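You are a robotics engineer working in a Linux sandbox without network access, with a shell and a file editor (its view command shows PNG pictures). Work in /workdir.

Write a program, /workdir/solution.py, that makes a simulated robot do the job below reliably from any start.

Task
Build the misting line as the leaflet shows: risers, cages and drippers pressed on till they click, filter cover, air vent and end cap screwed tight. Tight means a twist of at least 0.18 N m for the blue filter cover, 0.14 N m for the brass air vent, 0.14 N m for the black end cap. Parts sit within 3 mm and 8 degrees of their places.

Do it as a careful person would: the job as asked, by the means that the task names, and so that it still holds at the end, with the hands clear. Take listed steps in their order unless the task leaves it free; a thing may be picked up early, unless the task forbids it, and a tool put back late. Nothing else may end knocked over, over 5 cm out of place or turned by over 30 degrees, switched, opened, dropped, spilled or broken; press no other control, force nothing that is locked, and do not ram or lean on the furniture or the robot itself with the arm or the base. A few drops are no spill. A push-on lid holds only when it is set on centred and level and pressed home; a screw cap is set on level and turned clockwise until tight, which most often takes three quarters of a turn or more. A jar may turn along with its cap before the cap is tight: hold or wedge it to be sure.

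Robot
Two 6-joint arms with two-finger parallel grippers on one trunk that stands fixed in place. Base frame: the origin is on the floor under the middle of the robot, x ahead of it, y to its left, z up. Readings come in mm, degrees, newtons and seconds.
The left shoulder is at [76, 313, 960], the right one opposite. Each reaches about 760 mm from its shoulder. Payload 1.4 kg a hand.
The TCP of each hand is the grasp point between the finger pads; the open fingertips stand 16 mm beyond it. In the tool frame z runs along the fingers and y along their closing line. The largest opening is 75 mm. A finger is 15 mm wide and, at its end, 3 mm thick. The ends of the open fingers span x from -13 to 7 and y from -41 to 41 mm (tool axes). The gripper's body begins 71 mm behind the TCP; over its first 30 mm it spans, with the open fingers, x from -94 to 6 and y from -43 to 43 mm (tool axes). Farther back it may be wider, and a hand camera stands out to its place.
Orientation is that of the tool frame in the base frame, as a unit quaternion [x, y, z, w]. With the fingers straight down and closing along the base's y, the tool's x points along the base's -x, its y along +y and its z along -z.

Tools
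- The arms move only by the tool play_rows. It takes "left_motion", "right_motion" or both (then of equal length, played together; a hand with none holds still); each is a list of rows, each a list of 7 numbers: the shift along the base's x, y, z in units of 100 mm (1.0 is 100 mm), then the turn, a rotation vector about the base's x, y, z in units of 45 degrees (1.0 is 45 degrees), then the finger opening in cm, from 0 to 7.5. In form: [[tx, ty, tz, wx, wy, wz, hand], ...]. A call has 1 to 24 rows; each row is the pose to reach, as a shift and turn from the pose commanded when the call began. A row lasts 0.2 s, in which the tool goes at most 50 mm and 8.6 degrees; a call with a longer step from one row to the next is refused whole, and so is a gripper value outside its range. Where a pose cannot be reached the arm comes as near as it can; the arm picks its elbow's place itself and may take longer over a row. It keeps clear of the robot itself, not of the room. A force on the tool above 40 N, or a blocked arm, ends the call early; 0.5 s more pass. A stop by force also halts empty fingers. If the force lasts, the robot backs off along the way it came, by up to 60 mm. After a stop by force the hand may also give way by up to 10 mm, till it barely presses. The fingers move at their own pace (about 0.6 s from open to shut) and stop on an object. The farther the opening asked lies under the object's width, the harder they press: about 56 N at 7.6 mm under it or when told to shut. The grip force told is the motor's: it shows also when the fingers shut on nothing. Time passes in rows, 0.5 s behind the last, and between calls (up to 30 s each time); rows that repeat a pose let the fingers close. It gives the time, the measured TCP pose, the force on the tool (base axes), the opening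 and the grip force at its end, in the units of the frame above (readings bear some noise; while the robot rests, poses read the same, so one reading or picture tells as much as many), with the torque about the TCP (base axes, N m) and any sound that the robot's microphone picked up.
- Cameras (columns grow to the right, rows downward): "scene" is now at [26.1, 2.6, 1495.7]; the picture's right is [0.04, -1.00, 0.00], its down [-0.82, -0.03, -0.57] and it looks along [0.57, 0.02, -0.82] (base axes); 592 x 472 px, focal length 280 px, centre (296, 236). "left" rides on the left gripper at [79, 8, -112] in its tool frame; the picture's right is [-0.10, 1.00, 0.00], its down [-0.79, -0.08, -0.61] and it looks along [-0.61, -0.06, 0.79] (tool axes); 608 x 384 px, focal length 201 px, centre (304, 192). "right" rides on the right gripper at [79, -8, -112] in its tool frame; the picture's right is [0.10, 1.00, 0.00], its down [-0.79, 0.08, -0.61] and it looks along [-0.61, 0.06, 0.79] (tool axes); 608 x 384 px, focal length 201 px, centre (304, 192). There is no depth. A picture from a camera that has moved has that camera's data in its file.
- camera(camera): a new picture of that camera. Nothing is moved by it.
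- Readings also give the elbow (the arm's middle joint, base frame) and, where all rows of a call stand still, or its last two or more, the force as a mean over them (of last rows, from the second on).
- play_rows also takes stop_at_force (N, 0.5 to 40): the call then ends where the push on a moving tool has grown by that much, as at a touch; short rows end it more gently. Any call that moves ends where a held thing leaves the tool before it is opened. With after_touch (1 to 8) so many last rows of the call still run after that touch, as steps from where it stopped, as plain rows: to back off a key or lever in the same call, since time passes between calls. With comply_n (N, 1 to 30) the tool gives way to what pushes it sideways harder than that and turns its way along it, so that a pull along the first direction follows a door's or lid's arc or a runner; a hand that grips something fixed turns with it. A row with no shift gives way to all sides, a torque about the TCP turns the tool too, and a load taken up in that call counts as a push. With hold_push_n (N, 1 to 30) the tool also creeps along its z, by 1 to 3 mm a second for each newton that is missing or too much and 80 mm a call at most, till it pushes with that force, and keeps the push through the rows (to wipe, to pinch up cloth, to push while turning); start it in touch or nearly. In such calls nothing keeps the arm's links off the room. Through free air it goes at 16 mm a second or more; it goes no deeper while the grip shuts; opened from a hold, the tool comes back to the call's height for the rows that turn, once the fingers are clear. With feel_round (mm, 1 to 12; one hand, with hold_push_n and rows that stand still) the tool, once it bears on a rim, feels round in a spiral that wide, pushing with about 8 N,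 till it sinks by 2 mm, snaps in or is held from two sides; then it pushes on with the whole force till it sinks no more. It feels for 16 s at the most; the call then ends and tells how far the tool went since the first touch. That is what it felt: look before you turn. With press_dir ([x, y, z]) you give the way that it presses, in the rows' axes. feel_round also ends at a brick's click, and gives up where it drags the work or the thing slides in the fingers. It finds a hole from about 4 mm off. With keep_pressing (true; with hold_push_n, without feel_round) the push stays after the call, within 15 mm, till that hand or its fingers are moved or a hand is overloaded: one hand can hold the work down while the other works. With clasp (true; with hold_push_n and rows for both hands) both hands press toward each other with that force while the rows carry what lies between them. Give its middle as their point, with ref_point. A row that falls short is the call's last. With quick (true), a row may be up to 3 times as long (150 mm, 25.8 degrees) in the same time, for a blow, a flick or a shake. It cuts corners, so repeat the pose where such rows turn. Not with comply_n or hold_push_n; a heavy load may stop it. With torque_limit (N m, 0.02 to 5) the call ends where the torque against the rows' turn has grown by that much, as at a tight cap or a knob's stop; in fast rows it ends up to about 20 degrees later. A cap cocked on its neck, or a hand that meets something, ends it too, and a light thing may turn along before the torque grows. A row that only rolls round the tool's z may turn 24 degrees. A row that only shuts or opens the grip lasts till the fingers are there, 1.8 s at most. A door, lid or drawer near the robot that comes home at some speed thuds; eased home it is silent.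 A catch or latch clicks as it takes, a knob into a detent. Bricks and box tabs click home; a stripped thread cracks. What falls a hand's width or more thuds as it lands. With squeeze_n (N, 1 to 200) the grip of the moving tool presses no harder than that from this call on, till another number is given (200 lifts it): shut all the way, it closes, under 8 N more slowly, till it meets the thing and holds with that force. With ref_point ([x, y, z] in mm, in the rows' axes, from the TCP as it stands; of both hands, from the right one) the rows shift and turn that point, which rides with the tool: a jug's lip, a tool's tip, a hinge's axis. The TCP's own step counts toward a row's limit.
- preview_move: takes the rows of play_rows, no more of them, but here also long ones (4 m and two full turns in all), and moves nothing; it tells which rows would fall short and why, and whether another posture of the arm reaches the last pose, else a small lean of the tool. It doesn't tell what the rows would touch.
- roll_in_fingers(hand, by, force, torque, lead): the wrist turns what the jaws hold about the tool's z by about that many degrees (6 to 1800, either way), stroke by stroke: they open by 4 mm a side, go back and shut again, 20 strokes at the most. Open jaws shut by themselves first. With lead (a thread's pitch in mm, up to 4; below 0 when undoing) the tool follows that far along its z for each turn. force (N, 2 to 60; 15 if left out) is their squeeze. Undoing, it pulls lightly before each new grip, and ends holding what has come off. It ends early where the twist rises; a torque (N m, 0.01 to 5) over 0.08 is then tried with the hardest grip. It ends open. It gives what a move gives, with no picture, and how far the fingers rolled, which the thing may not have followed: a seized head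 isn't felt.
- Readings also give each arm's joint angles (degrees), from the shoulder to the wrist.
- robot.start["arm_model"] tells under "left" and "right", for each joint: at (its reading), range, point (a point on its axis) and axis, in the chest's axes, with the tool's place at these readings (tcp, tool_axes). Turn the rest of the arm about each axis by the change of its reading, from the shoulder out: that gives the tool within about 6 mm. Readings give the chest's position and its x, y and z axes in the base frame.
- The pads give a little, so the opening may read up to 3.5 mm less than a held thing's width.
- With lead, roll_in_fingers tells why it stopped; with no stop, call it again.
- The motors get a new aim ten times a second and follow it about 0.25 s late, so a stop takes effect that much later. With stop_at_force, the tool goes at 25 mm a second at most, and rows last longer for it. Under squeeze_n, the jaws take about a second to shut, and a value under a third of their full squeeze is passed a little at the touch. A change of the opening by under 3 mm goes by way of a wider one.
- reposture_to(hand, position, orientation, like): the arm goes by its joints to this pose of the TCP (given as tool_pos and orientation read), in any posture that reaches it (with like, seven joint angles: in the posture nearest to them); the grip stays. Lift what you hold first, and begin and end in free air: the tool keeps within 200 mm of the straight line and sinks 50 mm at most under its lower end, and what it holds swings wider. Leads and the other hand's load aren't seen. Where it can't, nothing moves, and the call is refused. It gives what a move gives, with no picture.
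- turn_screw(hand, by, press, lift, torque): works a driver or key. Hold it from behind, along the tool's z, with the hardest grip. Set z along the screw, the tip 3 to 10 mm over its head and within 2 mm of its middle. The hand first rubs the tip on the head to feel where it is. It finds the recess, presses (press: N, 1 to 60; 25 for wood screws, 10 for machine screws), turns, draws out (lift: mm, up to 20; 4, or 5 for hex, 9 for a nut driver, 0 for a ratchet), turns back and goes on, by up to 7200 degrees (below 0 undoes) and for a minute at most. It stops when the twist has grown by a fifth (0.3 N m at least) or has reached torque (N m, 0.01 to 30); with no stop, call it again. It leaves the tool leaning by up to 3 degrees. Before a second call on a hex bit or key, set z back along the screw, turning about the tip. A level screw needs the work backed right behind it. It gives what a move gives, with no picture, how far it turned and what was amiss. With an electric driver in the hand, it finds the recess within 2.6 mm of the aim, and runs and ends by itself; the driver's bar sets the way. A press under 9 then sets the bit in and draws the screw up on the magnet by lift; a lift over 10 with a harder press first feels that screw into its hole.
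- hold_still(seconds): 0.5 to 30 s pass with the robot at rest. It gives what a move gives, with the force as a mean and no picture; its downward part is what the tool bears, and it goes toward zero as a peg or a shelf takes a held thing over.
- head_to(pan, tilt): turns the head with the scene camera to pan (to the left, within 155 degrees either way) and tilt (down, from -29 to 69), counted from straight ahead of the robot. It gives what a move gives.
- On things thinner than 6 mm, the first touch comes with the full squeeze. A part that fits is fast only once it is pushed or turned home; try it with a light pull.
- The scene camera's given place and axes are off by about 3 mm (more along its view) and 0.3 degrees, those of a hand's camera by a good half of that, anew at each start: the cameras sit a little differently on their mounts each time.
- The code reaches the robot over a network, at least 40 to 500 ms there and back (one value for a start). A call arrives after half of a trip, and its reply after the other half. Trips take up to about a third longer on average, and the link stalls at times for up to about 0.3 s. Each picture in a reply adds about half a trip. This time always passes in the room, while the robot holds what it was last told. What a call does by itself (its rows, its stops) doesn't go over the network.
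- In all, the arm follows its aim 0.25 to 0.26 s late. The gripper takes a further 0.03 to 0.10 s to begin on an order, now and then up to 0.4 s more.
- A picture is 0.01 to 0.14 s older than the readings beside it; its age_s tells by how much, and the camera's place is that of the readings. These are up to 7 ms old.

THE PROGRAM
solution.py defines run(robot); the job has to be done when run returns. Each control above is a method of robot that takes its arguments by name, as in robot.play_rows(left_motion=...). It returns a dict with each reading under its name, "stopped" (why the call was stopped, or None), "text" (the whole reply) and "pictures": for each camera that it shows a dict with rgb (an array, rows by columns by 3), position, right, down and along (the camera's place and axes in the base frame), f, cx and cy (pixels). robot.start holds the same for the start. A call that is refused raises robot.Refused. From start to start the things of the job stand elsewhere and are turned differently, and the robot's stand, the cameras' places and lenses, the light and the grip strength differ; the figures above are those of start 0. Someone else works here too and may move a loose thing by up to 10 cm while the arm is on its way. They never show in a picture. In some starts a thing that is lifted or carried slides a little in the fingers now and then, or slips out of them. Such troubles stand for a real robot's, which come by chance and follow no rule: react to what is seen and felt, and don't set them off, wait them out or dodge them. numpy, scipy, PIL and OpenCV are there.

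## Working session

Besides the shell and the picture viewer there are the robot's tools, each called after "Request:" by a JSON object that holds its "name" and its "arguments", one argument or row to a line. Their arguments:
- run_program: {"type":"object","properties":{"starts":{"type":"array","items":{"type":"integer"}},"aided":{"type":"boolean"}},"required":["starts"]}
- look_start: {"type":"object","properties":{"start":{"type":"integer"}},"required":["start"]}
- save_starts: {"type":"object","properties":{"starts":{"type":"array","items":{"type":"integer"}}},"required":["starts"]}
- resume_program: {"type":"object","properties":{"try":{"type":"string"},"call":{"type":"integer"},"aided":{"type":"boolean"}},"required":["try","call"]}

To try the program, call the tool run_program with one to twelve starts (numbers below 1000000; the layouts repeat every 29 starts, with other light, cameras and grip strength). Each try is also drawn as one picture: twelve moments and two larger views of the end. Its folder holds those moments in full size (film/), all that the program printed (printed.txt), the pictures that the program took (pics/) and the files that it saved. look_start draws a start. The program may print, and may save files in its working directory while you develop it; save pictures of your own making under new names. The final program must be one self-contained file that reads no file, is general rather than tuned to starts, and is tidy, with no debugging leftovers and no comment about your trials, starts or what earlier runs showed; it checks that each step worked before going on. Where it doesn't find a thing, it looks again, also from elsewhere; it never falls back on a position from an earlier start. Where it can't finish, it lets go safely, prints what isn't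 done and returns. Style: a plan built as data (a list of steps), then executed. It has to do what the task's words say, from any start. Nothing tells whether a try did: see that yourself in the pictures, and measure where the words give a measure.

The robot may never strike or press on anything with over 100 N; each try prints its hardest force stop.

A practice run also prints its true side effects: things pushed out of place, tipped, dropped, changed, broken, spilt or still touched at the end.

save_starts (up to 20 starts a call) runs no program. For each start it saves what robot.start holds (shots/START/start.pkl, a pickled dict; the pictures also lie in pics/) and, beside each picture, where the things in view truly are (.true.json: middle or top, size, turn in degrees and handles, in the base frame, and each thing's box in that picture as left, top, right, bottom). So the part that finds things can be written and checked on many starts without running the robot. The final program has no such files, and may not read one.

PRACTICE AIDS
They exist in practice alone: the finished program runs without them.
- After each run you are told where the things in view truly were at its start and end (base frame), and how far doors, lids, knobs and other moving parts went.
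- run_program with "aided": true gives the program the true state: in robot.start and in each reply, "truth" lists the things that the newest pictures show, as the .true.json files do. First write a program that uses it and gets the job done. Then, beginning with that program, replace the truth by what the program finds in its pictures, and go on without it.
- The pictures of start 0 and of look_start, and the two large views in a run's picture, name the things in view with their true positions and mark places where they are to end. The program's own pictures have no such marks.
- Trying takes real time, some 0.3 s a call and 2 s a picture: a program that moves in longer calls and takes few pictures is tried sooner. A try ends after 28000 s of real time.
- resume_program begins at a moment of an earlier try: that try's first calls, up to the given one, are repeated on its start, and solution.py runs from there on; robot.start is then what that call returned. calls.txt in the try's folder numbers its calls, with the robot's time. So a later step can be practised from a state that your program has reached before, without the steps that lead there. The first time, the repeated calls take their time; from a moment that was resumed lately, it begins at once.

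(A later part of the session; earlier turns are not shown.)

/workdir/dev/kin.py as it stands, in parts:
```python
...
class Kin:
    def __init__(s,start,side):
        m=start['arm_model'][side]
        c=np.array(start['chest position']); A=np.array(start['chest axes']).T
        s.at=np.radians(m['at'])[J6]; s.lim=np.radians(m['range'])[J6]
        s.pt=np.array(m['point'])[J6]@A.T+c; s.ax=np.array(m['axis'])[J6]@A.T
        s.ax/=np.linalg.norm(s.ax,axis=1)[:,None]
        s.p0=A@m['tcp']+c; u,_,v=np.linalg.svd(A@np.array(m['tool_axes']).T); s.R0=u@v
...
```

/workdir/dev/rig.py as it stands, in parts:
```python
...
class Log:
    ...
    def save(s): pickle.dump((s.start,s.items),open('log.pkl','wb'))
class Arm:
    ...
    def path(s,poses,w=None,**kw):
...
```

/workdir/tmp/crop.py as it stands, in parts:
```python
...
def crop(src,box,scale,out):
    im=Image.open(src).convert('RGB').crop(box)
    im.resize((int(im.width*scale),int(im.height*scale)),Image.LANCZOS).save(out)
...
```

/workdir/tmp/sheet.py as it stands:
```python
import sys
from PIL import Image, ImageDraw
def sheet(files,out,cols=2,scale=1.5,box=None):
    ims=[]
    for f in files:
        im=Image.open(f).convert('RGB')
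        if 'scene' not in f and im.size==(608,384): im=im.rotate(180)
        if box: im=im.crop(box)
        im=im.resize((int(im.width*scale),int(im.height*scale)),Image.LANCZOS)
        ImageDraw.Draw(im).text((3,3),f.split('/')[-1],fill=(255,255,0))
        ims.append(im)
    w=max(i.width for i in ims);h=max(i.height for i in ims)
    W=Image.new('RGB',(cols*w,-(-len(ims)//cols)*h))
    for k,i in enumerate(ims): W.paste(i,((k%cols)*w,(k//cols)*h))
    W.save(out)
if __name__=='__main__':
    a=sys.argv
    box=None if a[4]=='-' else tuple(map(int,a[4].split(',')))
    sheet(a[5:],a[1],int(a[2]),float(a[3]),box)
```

View /workdir/tmp/a.png

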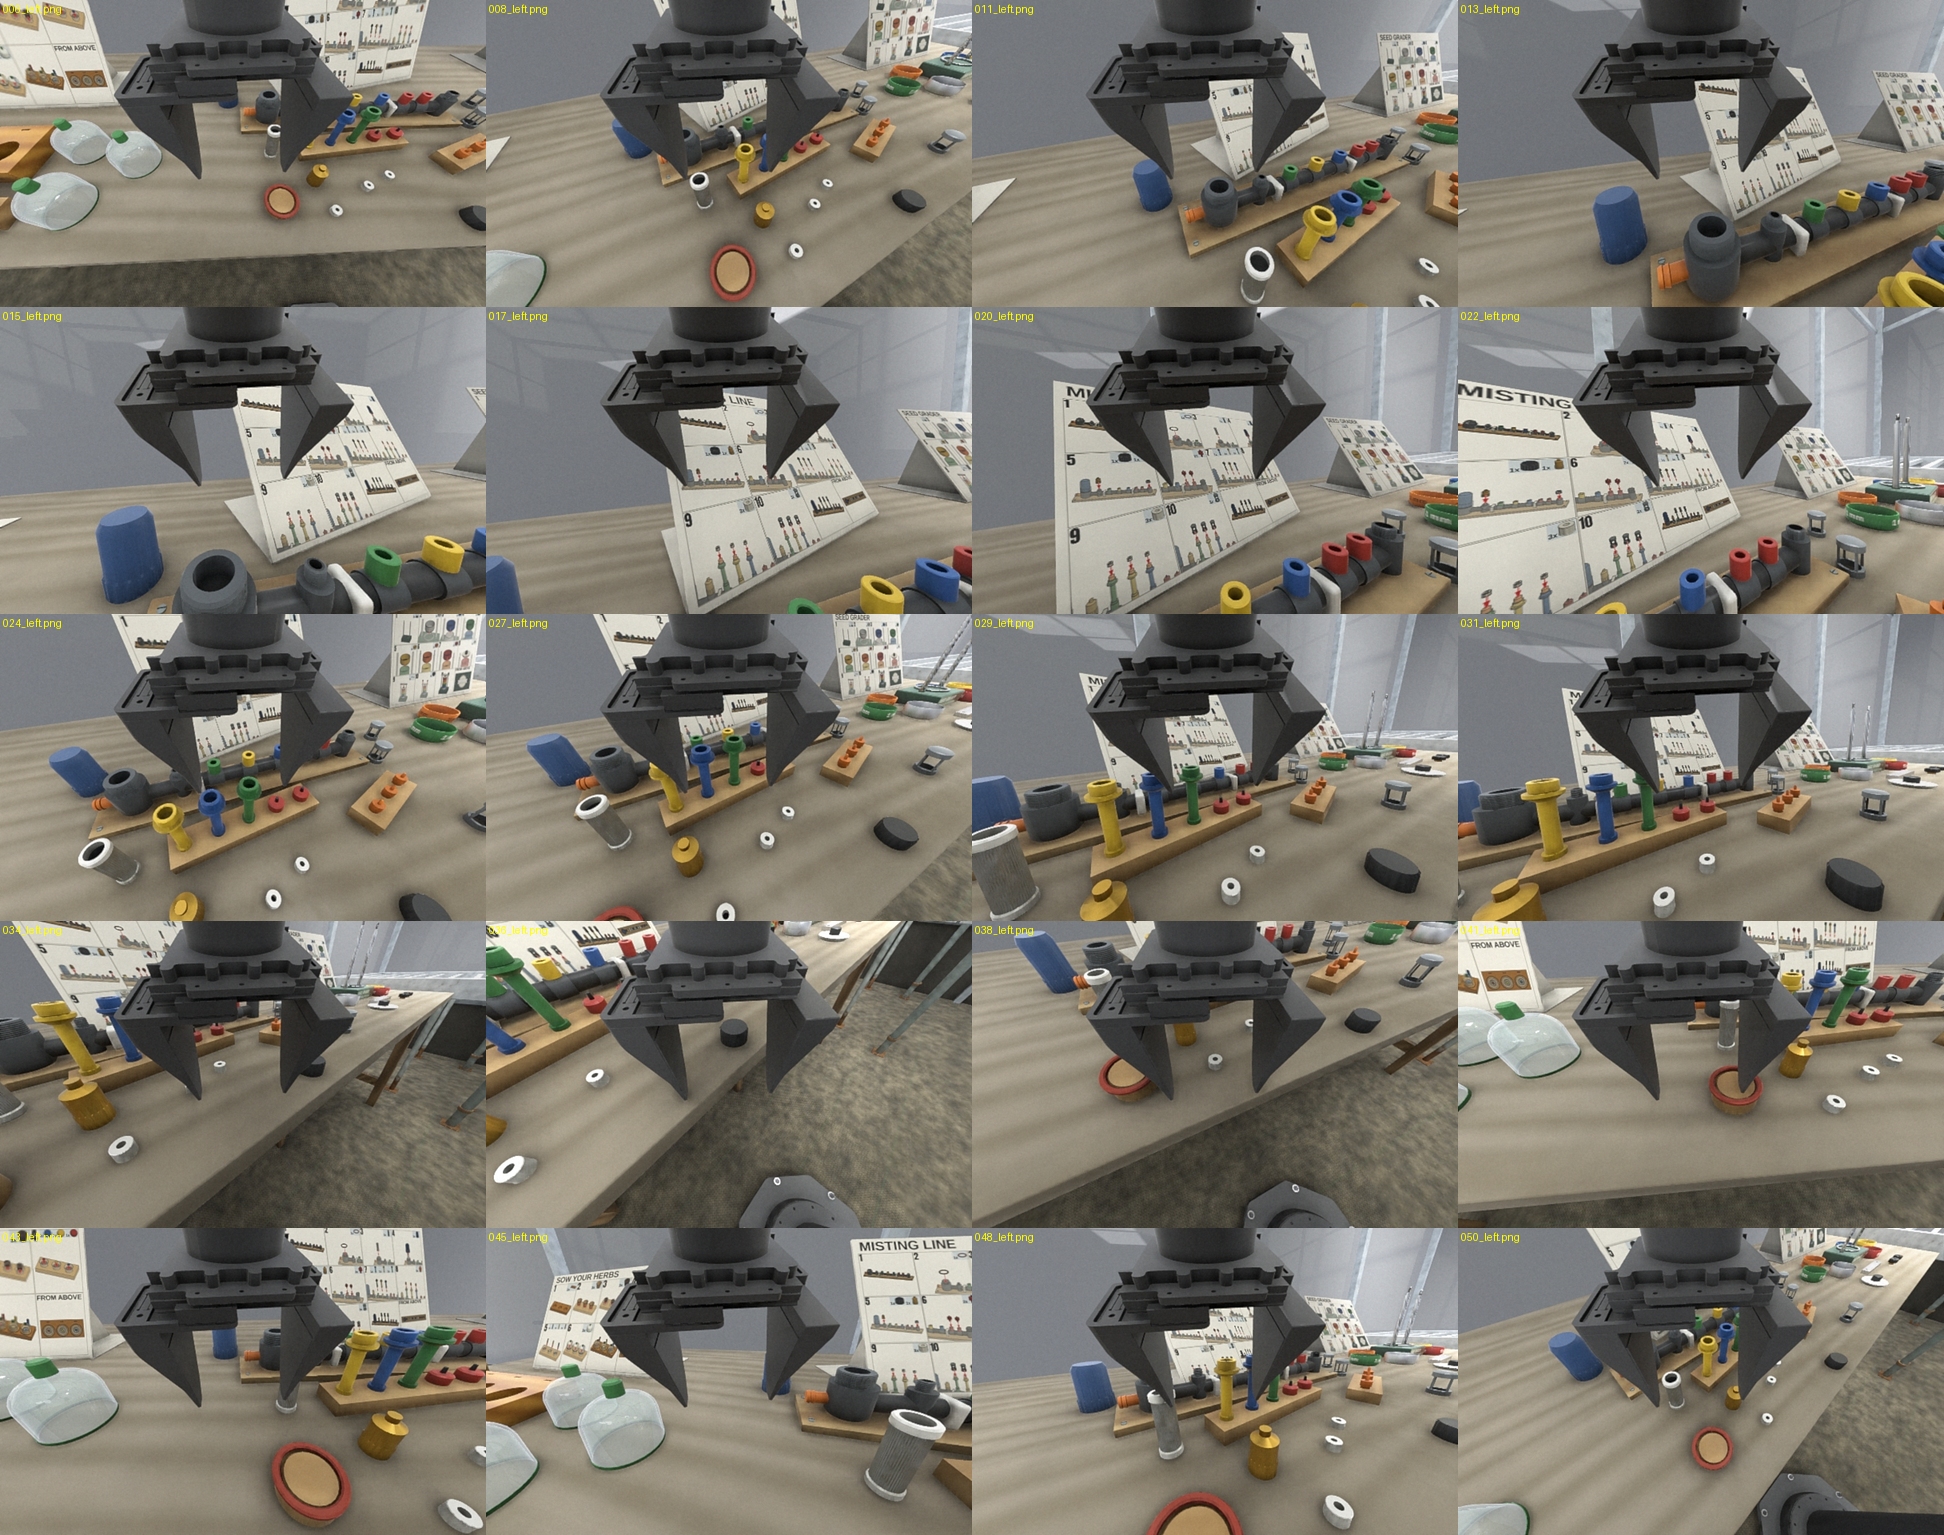

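View /workdir/tmp/b.png

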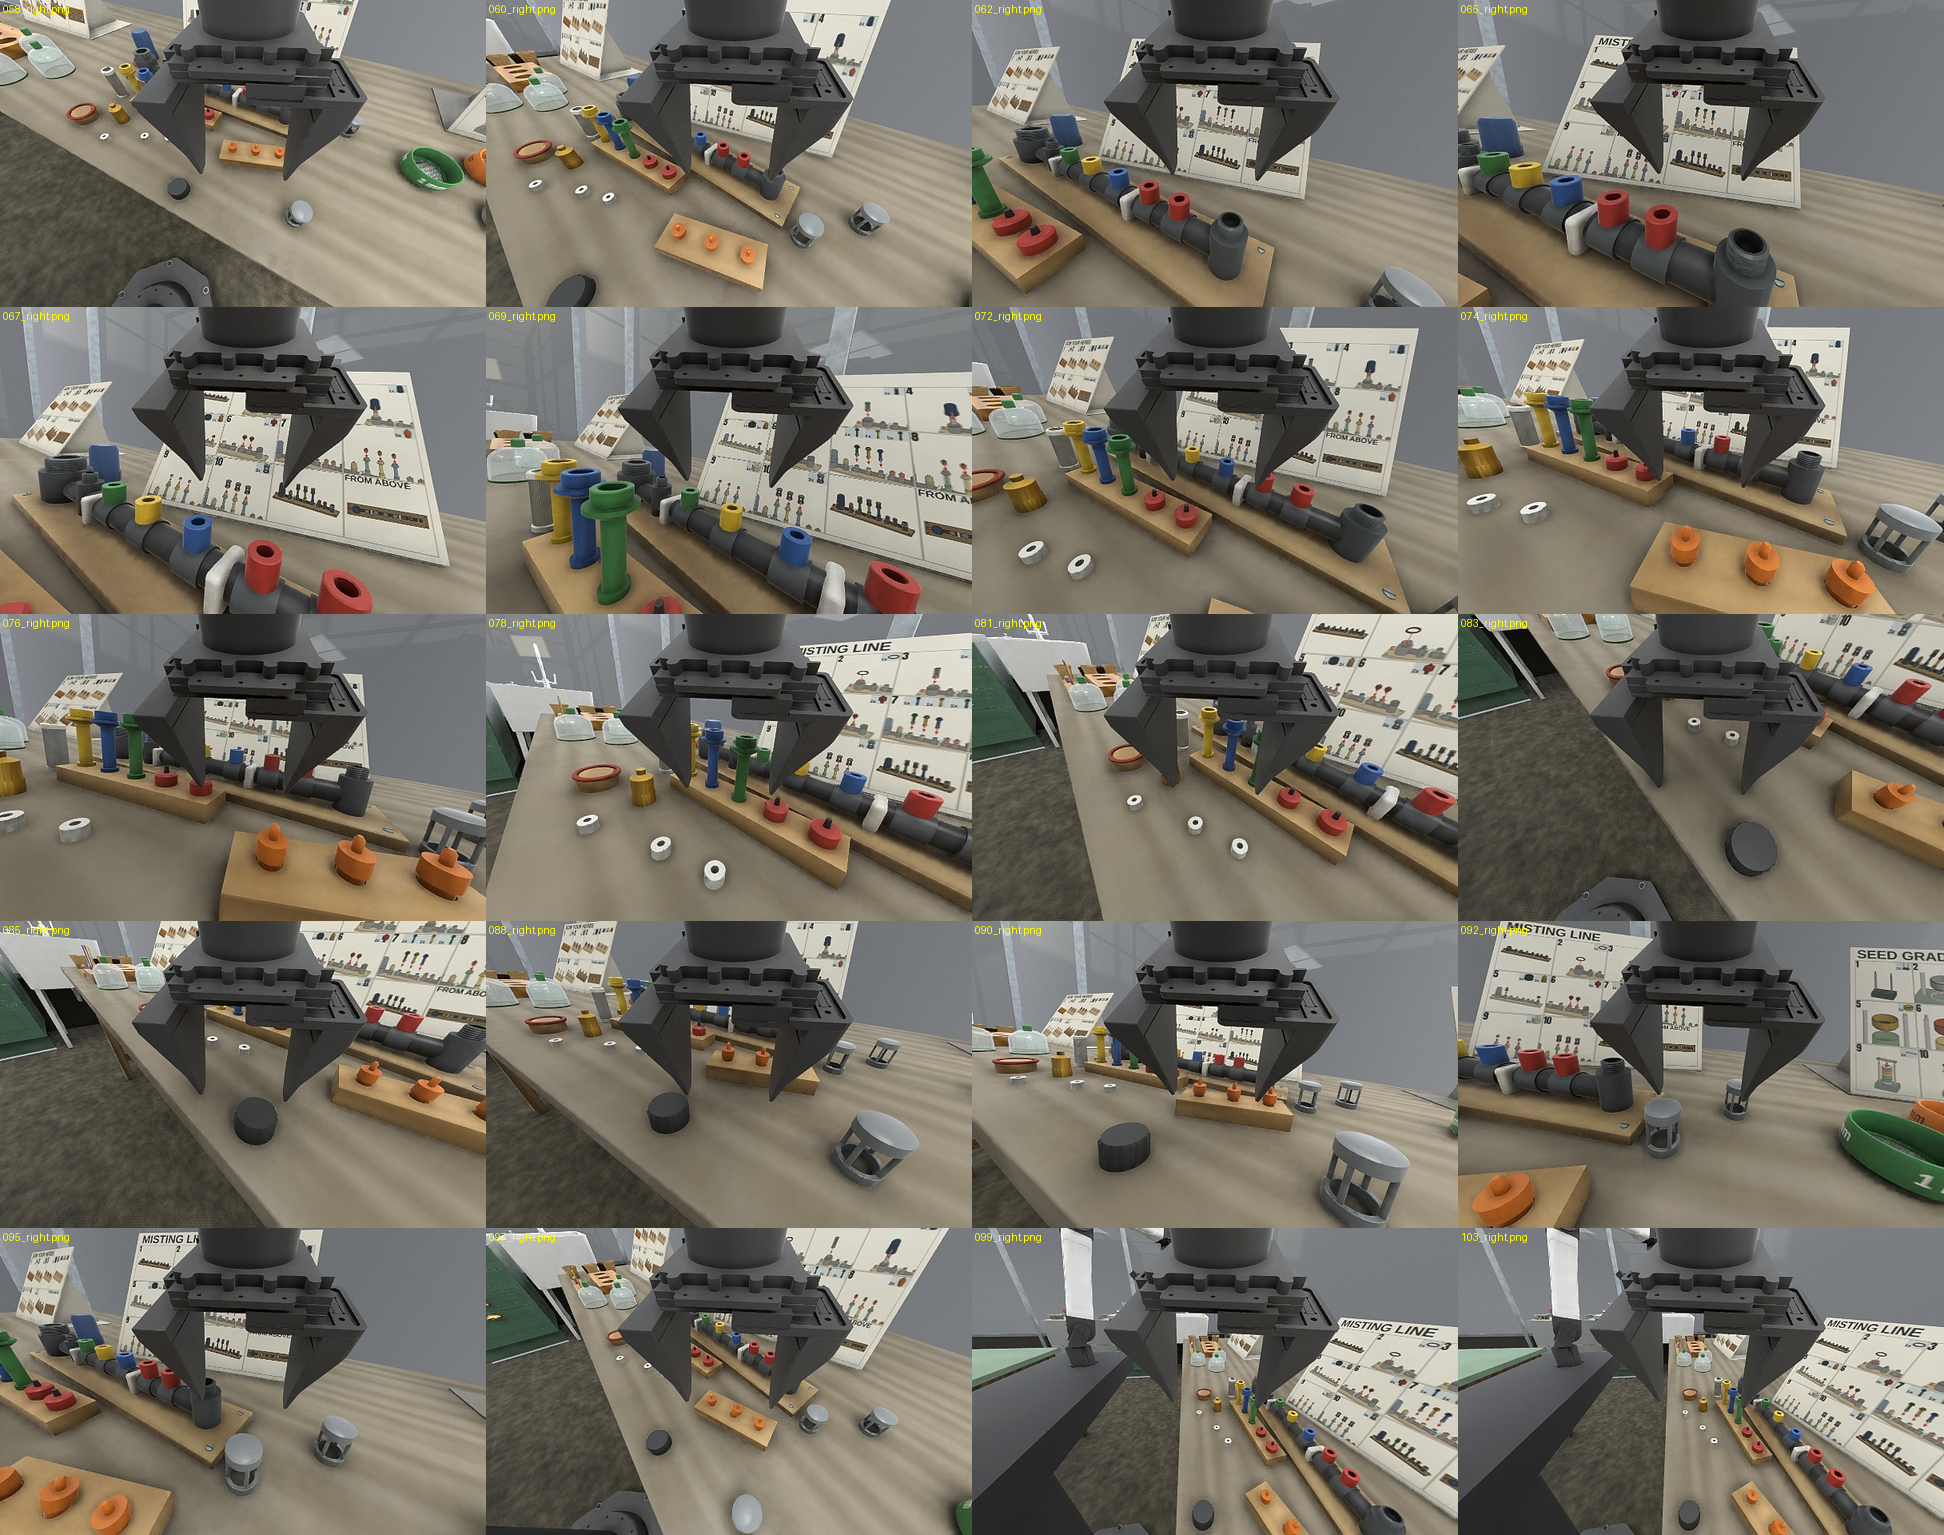

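```bash
cd /workdir; cat > tmp/multi.py <<'E'
from PIL import Image, ImageDraw
def multi(items,out,cols,size):
    W=Image.new('RGB',(cols*size,-(-len(items)//cols)*size))
    for k,(f,cx,cy,h) in enumerate(items):
        im=Image.open(f).convert('RGB').rotate(180).crop((cx-h,cy-h,cx+h,cy+h)).resize((size,size),Image.BICUBIC)
        W.paste(im,((k%cols)*size,(k//cols)*size))
    W.save(out)
E
python3 - <<'E'
import sys; sys.path.insert(0,'/workdir/tmp')
from multi import *
P='/workdir/runs/005_start6/pics/'
multi([(P+'069_right.png',135,285,95),(P+'076_right.png',395,305,85),(P+'090_right.png',490,325,65),(P+'065_right.png',310,305,85),
(P+'013_left.png',330,300,85),(P+'015_left.png',165,310,75),(P+'045_left.png',555,285,65),(P+'043_left.png',430,305,85),
(P+'031_left.png',130,265,90),(P+'078_right.png',395,260,50),(P+'078_right.png',255,305,50),(P+'067_right.png',105,225,65)],'/workdir/tmp/a.png',4,480)
E
```

```text
(no output)
```

View /workdir/tmp/a.png

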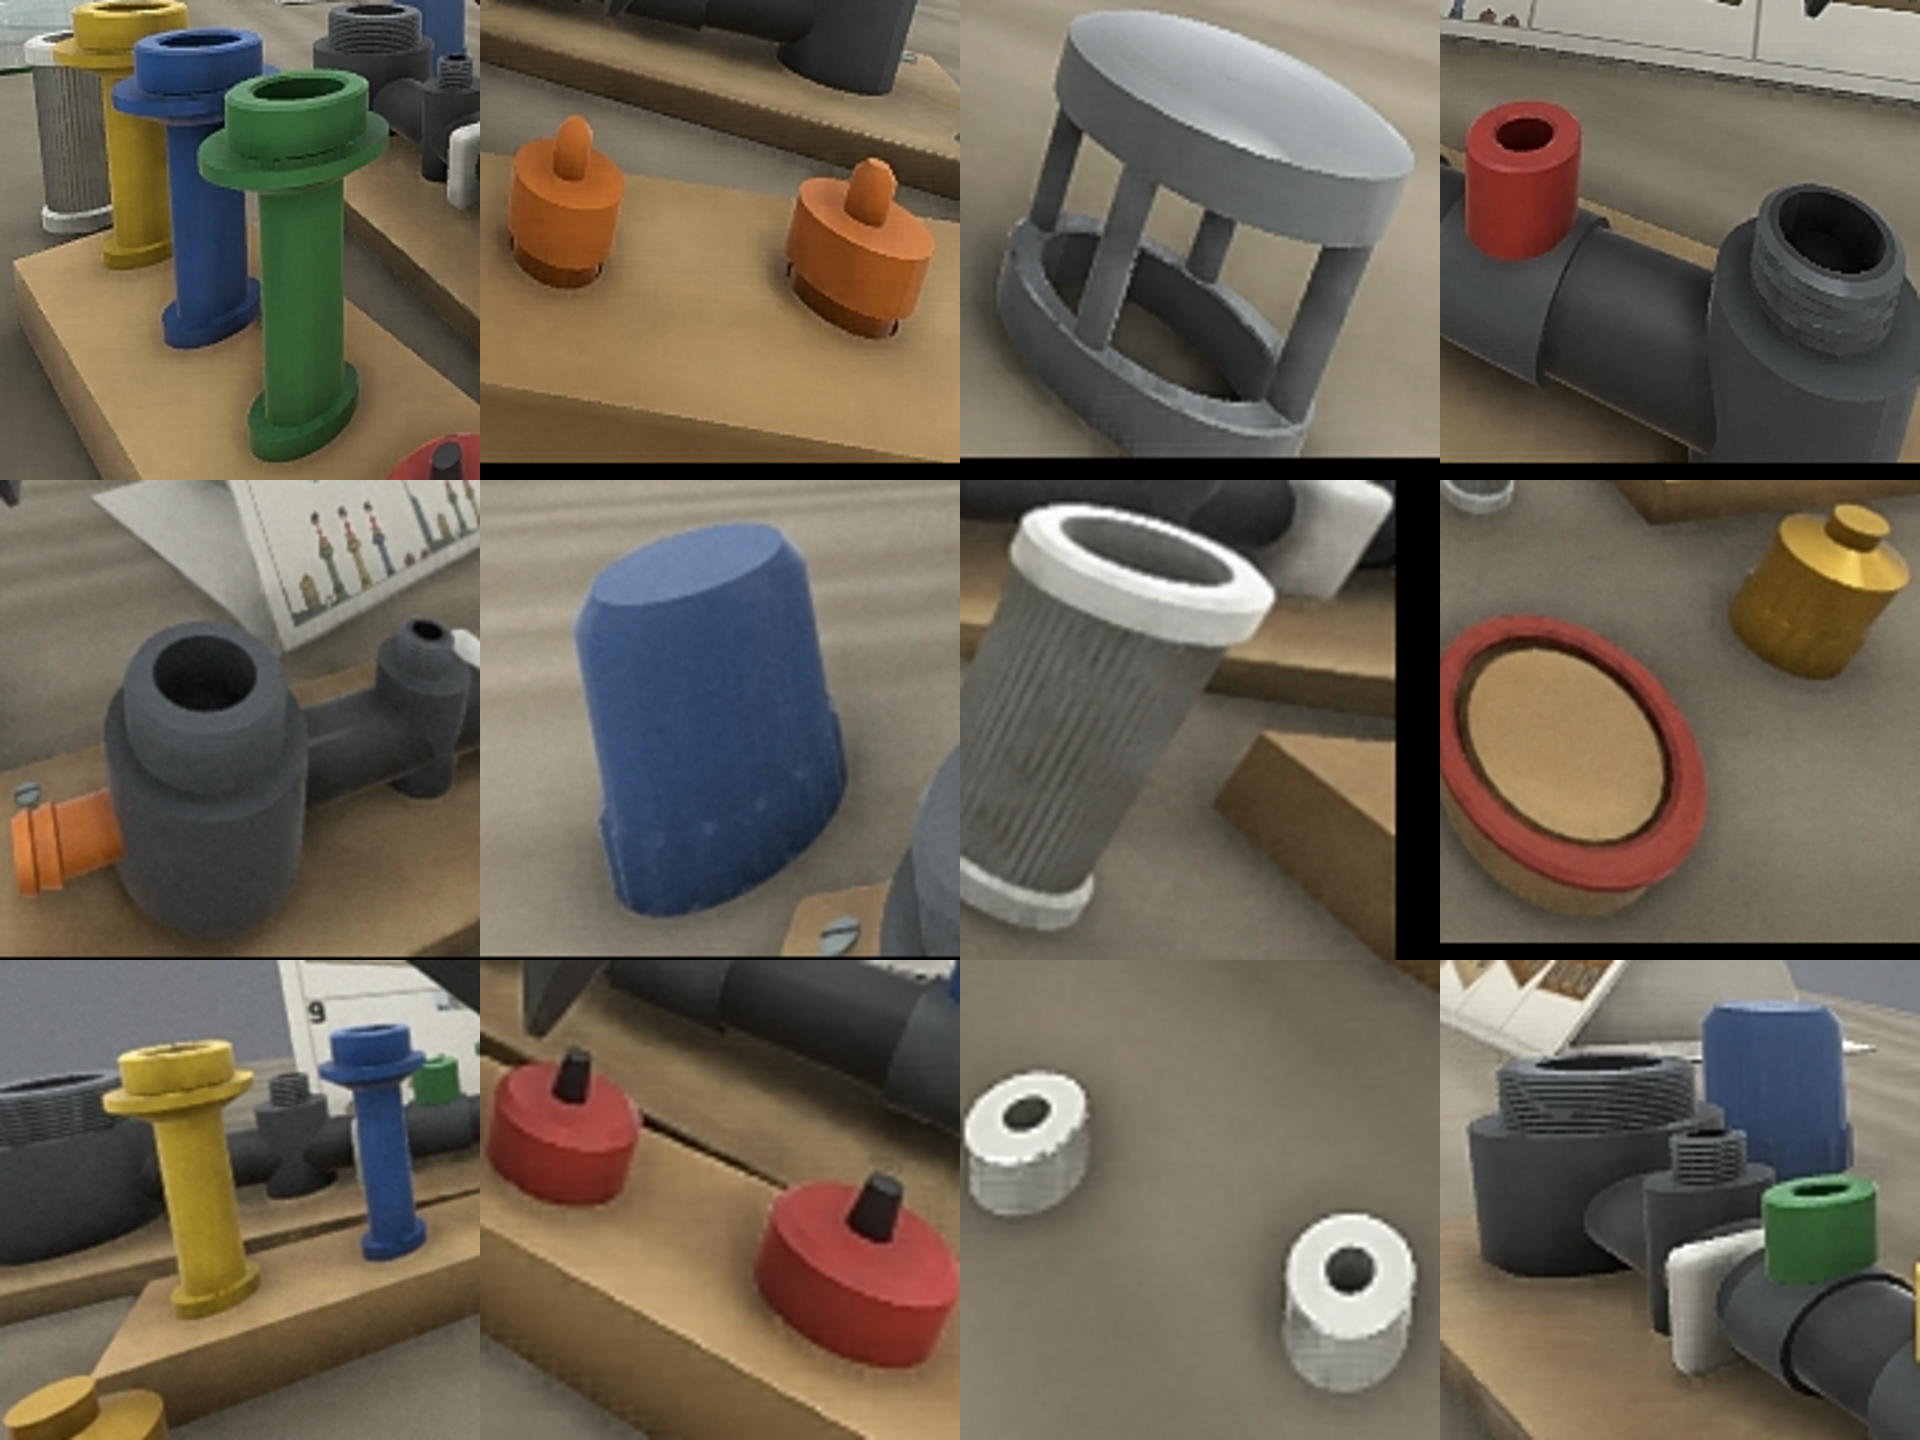

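```bash
cd /workdir
cat > dev/geo.py <<'E'
import numpy as np, cv2
from kin import rot, logr
def unit(v):
    v=np.asarray(v,float); return v/np.maximum(np.linalg.norm(v,axis=-1,keepdims=True),1e-9)

class Lathe:
    """A solid of revolution; its profile runs from the bottom of the axis outward and up to the top."""
    def __init__(s, colour, profile, at=(0,0,0), R=np.eye(3)):
        s.at=np.array(at,float); s.R=R
        s.r,s.z=np.array([p[:2] for p in profile],float).T
        s.colour=np.array([p[2] if len(p)>2 else colour for p in profile[1:]],float)
        s.dr,s.dz=np.diff(s.r),np.diff(s.z)
        s.mid=s.at+R[:,2]*(s.z.min()+s.z.max())/2
        s.size=np.hypot(s.r.max(),np.ptp(s.z)/2)
    def hit(s,o,d):
        o=(o-s.at)@s.R; d=d@s.R
        r0,z0=s.r[:-1],s.z[:-1]; flat=np.abs(s.dz)<1e-2
        k=s.dr/np.where(flat,1,s.dz); ro=r0+k*(o[2]-z0); dz=d[:,2:]+1e-12
        dd=(d[:,:2]**2).sum(1)[:,None]; od=(d[:,:2]@o[:2])[:,None]; oo=o[:2]@o[:2]
        a=dd-(k*dz)**2; b=od-ro*k*dz; disc=b*b-a*(oo-ro*ro)
        t=np.where(flat,(z0-o[2])/dz,(-b-np.sign(s.dz)*np.sqrt(np.abs(disc)))/(a+1e-12))
        f=np.where(flat,(np.sqrt(np.abs(oo+t*(2*od+t*dd)))-r0)/np.where(flat,s.dr,1),(o[2]+t*dz-z0)/np.where(flat,1,s.dz))
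        t=np.where((f>=0)&(f<=1)&(t>1)&(flat|(disc>0)),t,np.inf)
        j=t.argmin(1); t=t[np.arange(len(t)),j]
        p=o[:2]+np.where(np.isfinite(t),t,0)[:,None]*d[:,:2]
        n=unit(np.c_[unit(p)*s.dz[j,None],-s.dr[j]])
        return t,s.colour[j],n@s.R.T
    def outline(s,eye,step):
        e=(eye-s.at)@s.R; P=[];T=[]
        for r,z in zip(s.r,s.z):
            n=int(min(2*np.pi*r/step,90))
            if n>=6:
                a=np.arange(n)*2*np.pi/n; c,sn=np.cos(a),np.sin(a)
                P.append(np.c_[r*c,r*sn,np.full(n,z)]); T.append(np.c_[-sn,c,0*a])
        rho,phi=np.hypot(e[0],e[1]),np.arctan2(e[1],e[0])
        for r,z,dr,dz in zip(s.r,s.z,s.dr,s.dz):
            n=int(min(dz/step+.3,40))
            if n<1: continue
            c=(r+dr/dz*(e[2]-z))/rho
            if abs(c)>=1: continue
            f=(np.arange(n)+.5)/n
            for a in (phi+np.arccos(c),phi-np.arccos(c)):
                t=np.array([dr*np.cos(a),dr*np.sin(a),dz])
                P.append([r*np.cos(a),r*np.sin(a),z]+f[:,None]*t); T.append(np.tile(unit(t),(n,1)))
        if not P: return np.zeros((0,3)),np.zeros((0,3))
        return np.vstack(P)@s.R.T+s.at,np.vstack(T)@s.R.T

from scipy.spatial import ConvexHull
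class Block:
    """A convex solid given by its corners."""
    def __init__(s,colour,corners):
        s.v=np.array(corners,float); s.colour=np.array(colour,float)
        h=ConvexHull(s.v); s.planes=np.unique(h.equations.round(5),axis=0)
        on=np.abs(s.v@s.planes[:,:3].T+s.planes[:,3])<1e-2
        s.edges=[(i,j) for i in range(len(s.v)) for j in range(i) if (on[i]&on[j]).sum()>=2]
        s.mid=(s.v.min(0)+s.v.max(0))/2; s.size=np.linalg.norm(s.v-s.mid,axis=1).max()
    def hit(s,o,d):
        N=s.planes[:,:3]; nd=d@N.T+1e-12; t=-(N@o+s.planes[:,3])/nd
        enter=np.where(nd<0,t,-np.inf); j=enter.argmax(1); t0=enter.max(1)
        t0[(t0>np.where(nd>0,t,np.inf).min(1))|(t0<1)]=np.inf
        return t0,np.tile(s.colour,(len(d),1)),N[j]
    def outline(s,eye,step):
        P=[];T=[]
        for i,j in s.edges:
            t=s.v[j]-s.v[i]; n=int(min(np.linalg.norm(t)/step/1.5+.3,60))
            P.append(s.v[i]+((np.arange(n)+.5)/max(n,1))[:,None]*t); T.append(np.tile(unit(t),(n,1)))
        return np.vstack(P),np.vstack(T)
def box(colour,xs,ys,zs): return Block(colour,[(x,y,z) for x in xs for y in ys for z in zs])

class View:
    def __init__(s,pic):
        s.rgb=pic['rgb']; s.f=pic['f']; s.c=np.array([pic['cx'],pic['cy']])-.5
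        u,_,v=np.linalg.svd(np.c_[pic['right'],pic['down'],pic['along']]); s.R=u@v; s.t=np.array(pic['position'],float)
        s.h,s.w=s.rgb.shape[:2]
        s.img=cv2.GaussianBlur(s.rgb.astype(np.float32),(0,0),.6)
    def project(s,X):
        c=(X-s.t)@s.R; z=np.maximum(c[...,2:],1e-3); return c[...,:2]/z*s.f+s.c,c[...,2]
    def rays(s,uv): return unit(np.c_[(uv-s.c)/s.f,np.ones(len(uv))])@s.R.T
    def inside(s,uv,m=3): return (uv[...,0]>m)&(uv[...,1]>m)&(uv[...,0]<s.w-1-m)&(uv[...,1]<s.h-1-m)
    def sample(s,uv,img=None):
        uv=uv.astype(np.float32)
        return cv2.remap(s.img if img is None else img,uv[...,0],uv[...,1],cv2.INTER_CUBIC,borderMode=cv2.BORDER_REPLICATE)

TABLE=740.; TABLE_RGB=(150,141,124)
def cast(solids,o,d):
    """solids: list of (pieces,R,t)."""
    down=d[:,2]<-.02
    depth=np.where(down,(TABLE-o[2])/np.minimum(d[:,2],-.02),1e4); who=np.full(len(d),-1)
    rgb=np.tile(np.array(TABLE_RGB,float),(len(d),1))
    for i,(pieces,R,t) in enumerate(solids):
        ol=(o-t)@R; dl=d@R
        for p in pieces:
            c=p.mid-ol; c2=c@c-p.size**2
            m=np.flatnonzero(dl@c>np.sqrt(c2)) if c2>0 else np.arange(len(d))
            if not len(m): continue
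            tt,col,n=p.hit(ol,dl[m]); k=tt<depth[m]; m=m[k]
            depth[m]=tt[k]; who[m]=i; rgb[m]=col[k]*(.72+.28*(n[k]@R[2]))[:,None]
    return depth,who,rgb

def edges(view,solids,tracked,px=3.):
    P=[];T=[];W=[]
    for i in tracked:
        pieces,R,t=solids[i]; eye=(view.t-t)@R
        for p in pieces:
            a,b=p.outline(eye,px*max(np.linalg.norm(p.mid-eye)-p.size/2,40)/view.f)
            P.append(a@R.T+t);T.append(b@R.T);W.append(np.full(len(a),i))
    P=np.vstack(P);T=np.vstack(T);W=np.concatenate(W); idx=np.arange(len(P))
    uv,z=view.project(P); k=(z>20)&view.inside(uv,4)
    P,T,W,uv,idx=P[k],T[k],W[k],uv[k],idx[k]
    tan=unit(view.project(P+.01*T)[0]-uv); n=np.c_[-tan[:,1],tan[:,0]]
    off=np.array([-2.2,-.4,.4,2.2])
    depth,who,rgb=cast(solids,view.t,view.rays((uv+off[:,None,None]*n).reshape(-1,2)))
    depth=depth.reshape(4,-1);who=who.reshape(4,-1);rgb=rgb.reshape(4,-1,3)
    dist=np.linalg.norm(P-view.t,axis=1)
    near=depth[1:3].min(0); step=rgb[2]-rgb[1]; size=np.linalg.norm(step,axis=1)
    crowd=np.maximum(np.linalg.norm(rgb[0]-rgb[1],axis=1),np.linalg.norm(rgb[3]-rgb[2],axis=1))
    k=(np.abs(near-dist)<2+.03*dist)&((who[1]==W)|(who[2]==W))&(size>14)&(crowd<.45*size)
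    return dict(P=P[k],W=W[k],uv=uv[k],n=n[k],step=step[k],idx=idx[k],who=who[:,k].T,rgb=rgb[1:3,k].transpose(1,0,2))

CH=np.array([[.577,.577,.577],[1.2,0,-1.2],[-.7,1.4,-.7]])
def responses(view,e,reach):
    s=np.arange(-reach-.5,reach+.6,.5); tan=e['n'][:,::-1]*[1,-1]
    at=e['uv'][:,None]+s[:,None]*e['n'][:,None]
    prof=sum(view.sample(at+k*tan[:,None]) for k in(-1,0,1))/3
    g=(prof[:,2:]-prof[:,:-2])@CH.T; want=e['step']@CH.T; size=np.linalg.norm(want,axis=1)
    r=np.einsum('nsc,nc->ns',g,want/size[:,None]); cos=r/(np.linalg.norm(g,axis=2)+2)
    return s[1:-1],r,np.clip(cos,0,1)**2*np.tanh(np.maximum(r,0)/(4+.12*size[:,None]))
def match(view,e,reach,expect=0,sigma=None):
    s,r,q=responses(view,e,reach)
    peak=(r[:,1:-1]>=r[:,:-2])&(r[:,1:-1]>r[:,2:])
    sc=peak*q[:,1:-1]*np.exp(-.5*((s[1:-1]-np.reshape(expect,(-1,1)))/(sigma or reach*.6))**2)
    j=sc.argmax(1)+1; i=np.arange(len(j)); a,b,c=r[i,j-1],r[i,j],r[i,j+1]
    return s[j]+.25*np.clip((a-c)/np.minimum(a-2*b+c,-1e-6),-1,1),q[i,j]*(sc.max(1)>0.02)
def grad(view,e):
    """d(normal offset)/d(world point)"""
    c=(e['P']-view.t)@view.R; n=e['n']
    return (np.c_[n,-(n*c[:,:2]).sum(1)/c[:,2]]*(view.f/c[:,2:]))@view.R.T
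E
python3 - <<'E'
import pickle,numpy as np
st,items=pickle.load(open('/workdir/runs/005_start6/log.pkl','rb'))
pics=[(i,r) for i,(n,k,r) in enumerate(items) if n=='camera']
print(len(pics)); print(pics[3][1]['truth'] if isinstance(pics[3][1]['truth'],dict) else pics[3][1]['truth'][:2])
from PIL import Image
P='/workdir/runs/005_start6/pics/'
def col(f,x,y):
    a=np.array(Image.open(P+f).convert('RGB').rotate(180)); return a[y-1:y+2,x-1:x+2].reshape(-1,3).mean(0).round()
f='024_left.png'
for n,x,y in [('table',380,330),('table',100,130),('yellow side',220,280),('rack',330,255),('board',140,270),('cover top',85,172),('cover side',100,200),('filter side',150,240),('finger',200,160)]: print(n,col(f,x,y))
f='065_right.png'
for n,x,y in [('red side',255,292),('red top',268,266),('blue side',135,245),('yellow side',85,222),('green side',45,207),('pipe',295,335),('clip',145,295),('board',60,310),('table',500,320),('hole',362,303)]: print(n,col(f,x,y))
E
```

```text
55
[{'name': 'orange nozzle', 'centre': [490.0, -109.0, 768.0], 'size': [16.0, 16.0, 28.0], 'yaw': -71.0, 'tilt': 0, 'foot_top_z': [754.0, 782.0]}, {'name': 'white spinner', 'centre': [445.0, 76.0, 745.0], 'size': [16.0, 15.0, 10.0], 'yaw': -121.0, 'tilt': 0, 'foot_top_z': [740.0, 750.0]}]
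table [136. 129. 113.]
table [121. 123. 128.]
yellow side [171. 143.  48.]
rack [175. 147. 101.]
board [178. 155. 114.]
cover top [110. 131. 167.]
cover side [48. 68. 98.]
filter side [64. 65. 64.]
finger [55. 55. 56.]
red side [131.  44.  36.]
red top [154.  68.  61.]
blue side [ 41.  62. 100.]
yellow side [137. 112.  32.]
green side [44. 78. 42.]
pipe [68. 69. 69.]
clip [156. 152. 141.]
board [129. 108.  79.]
table [154. 145. 128.]
hole [10. 10. 10.]
```

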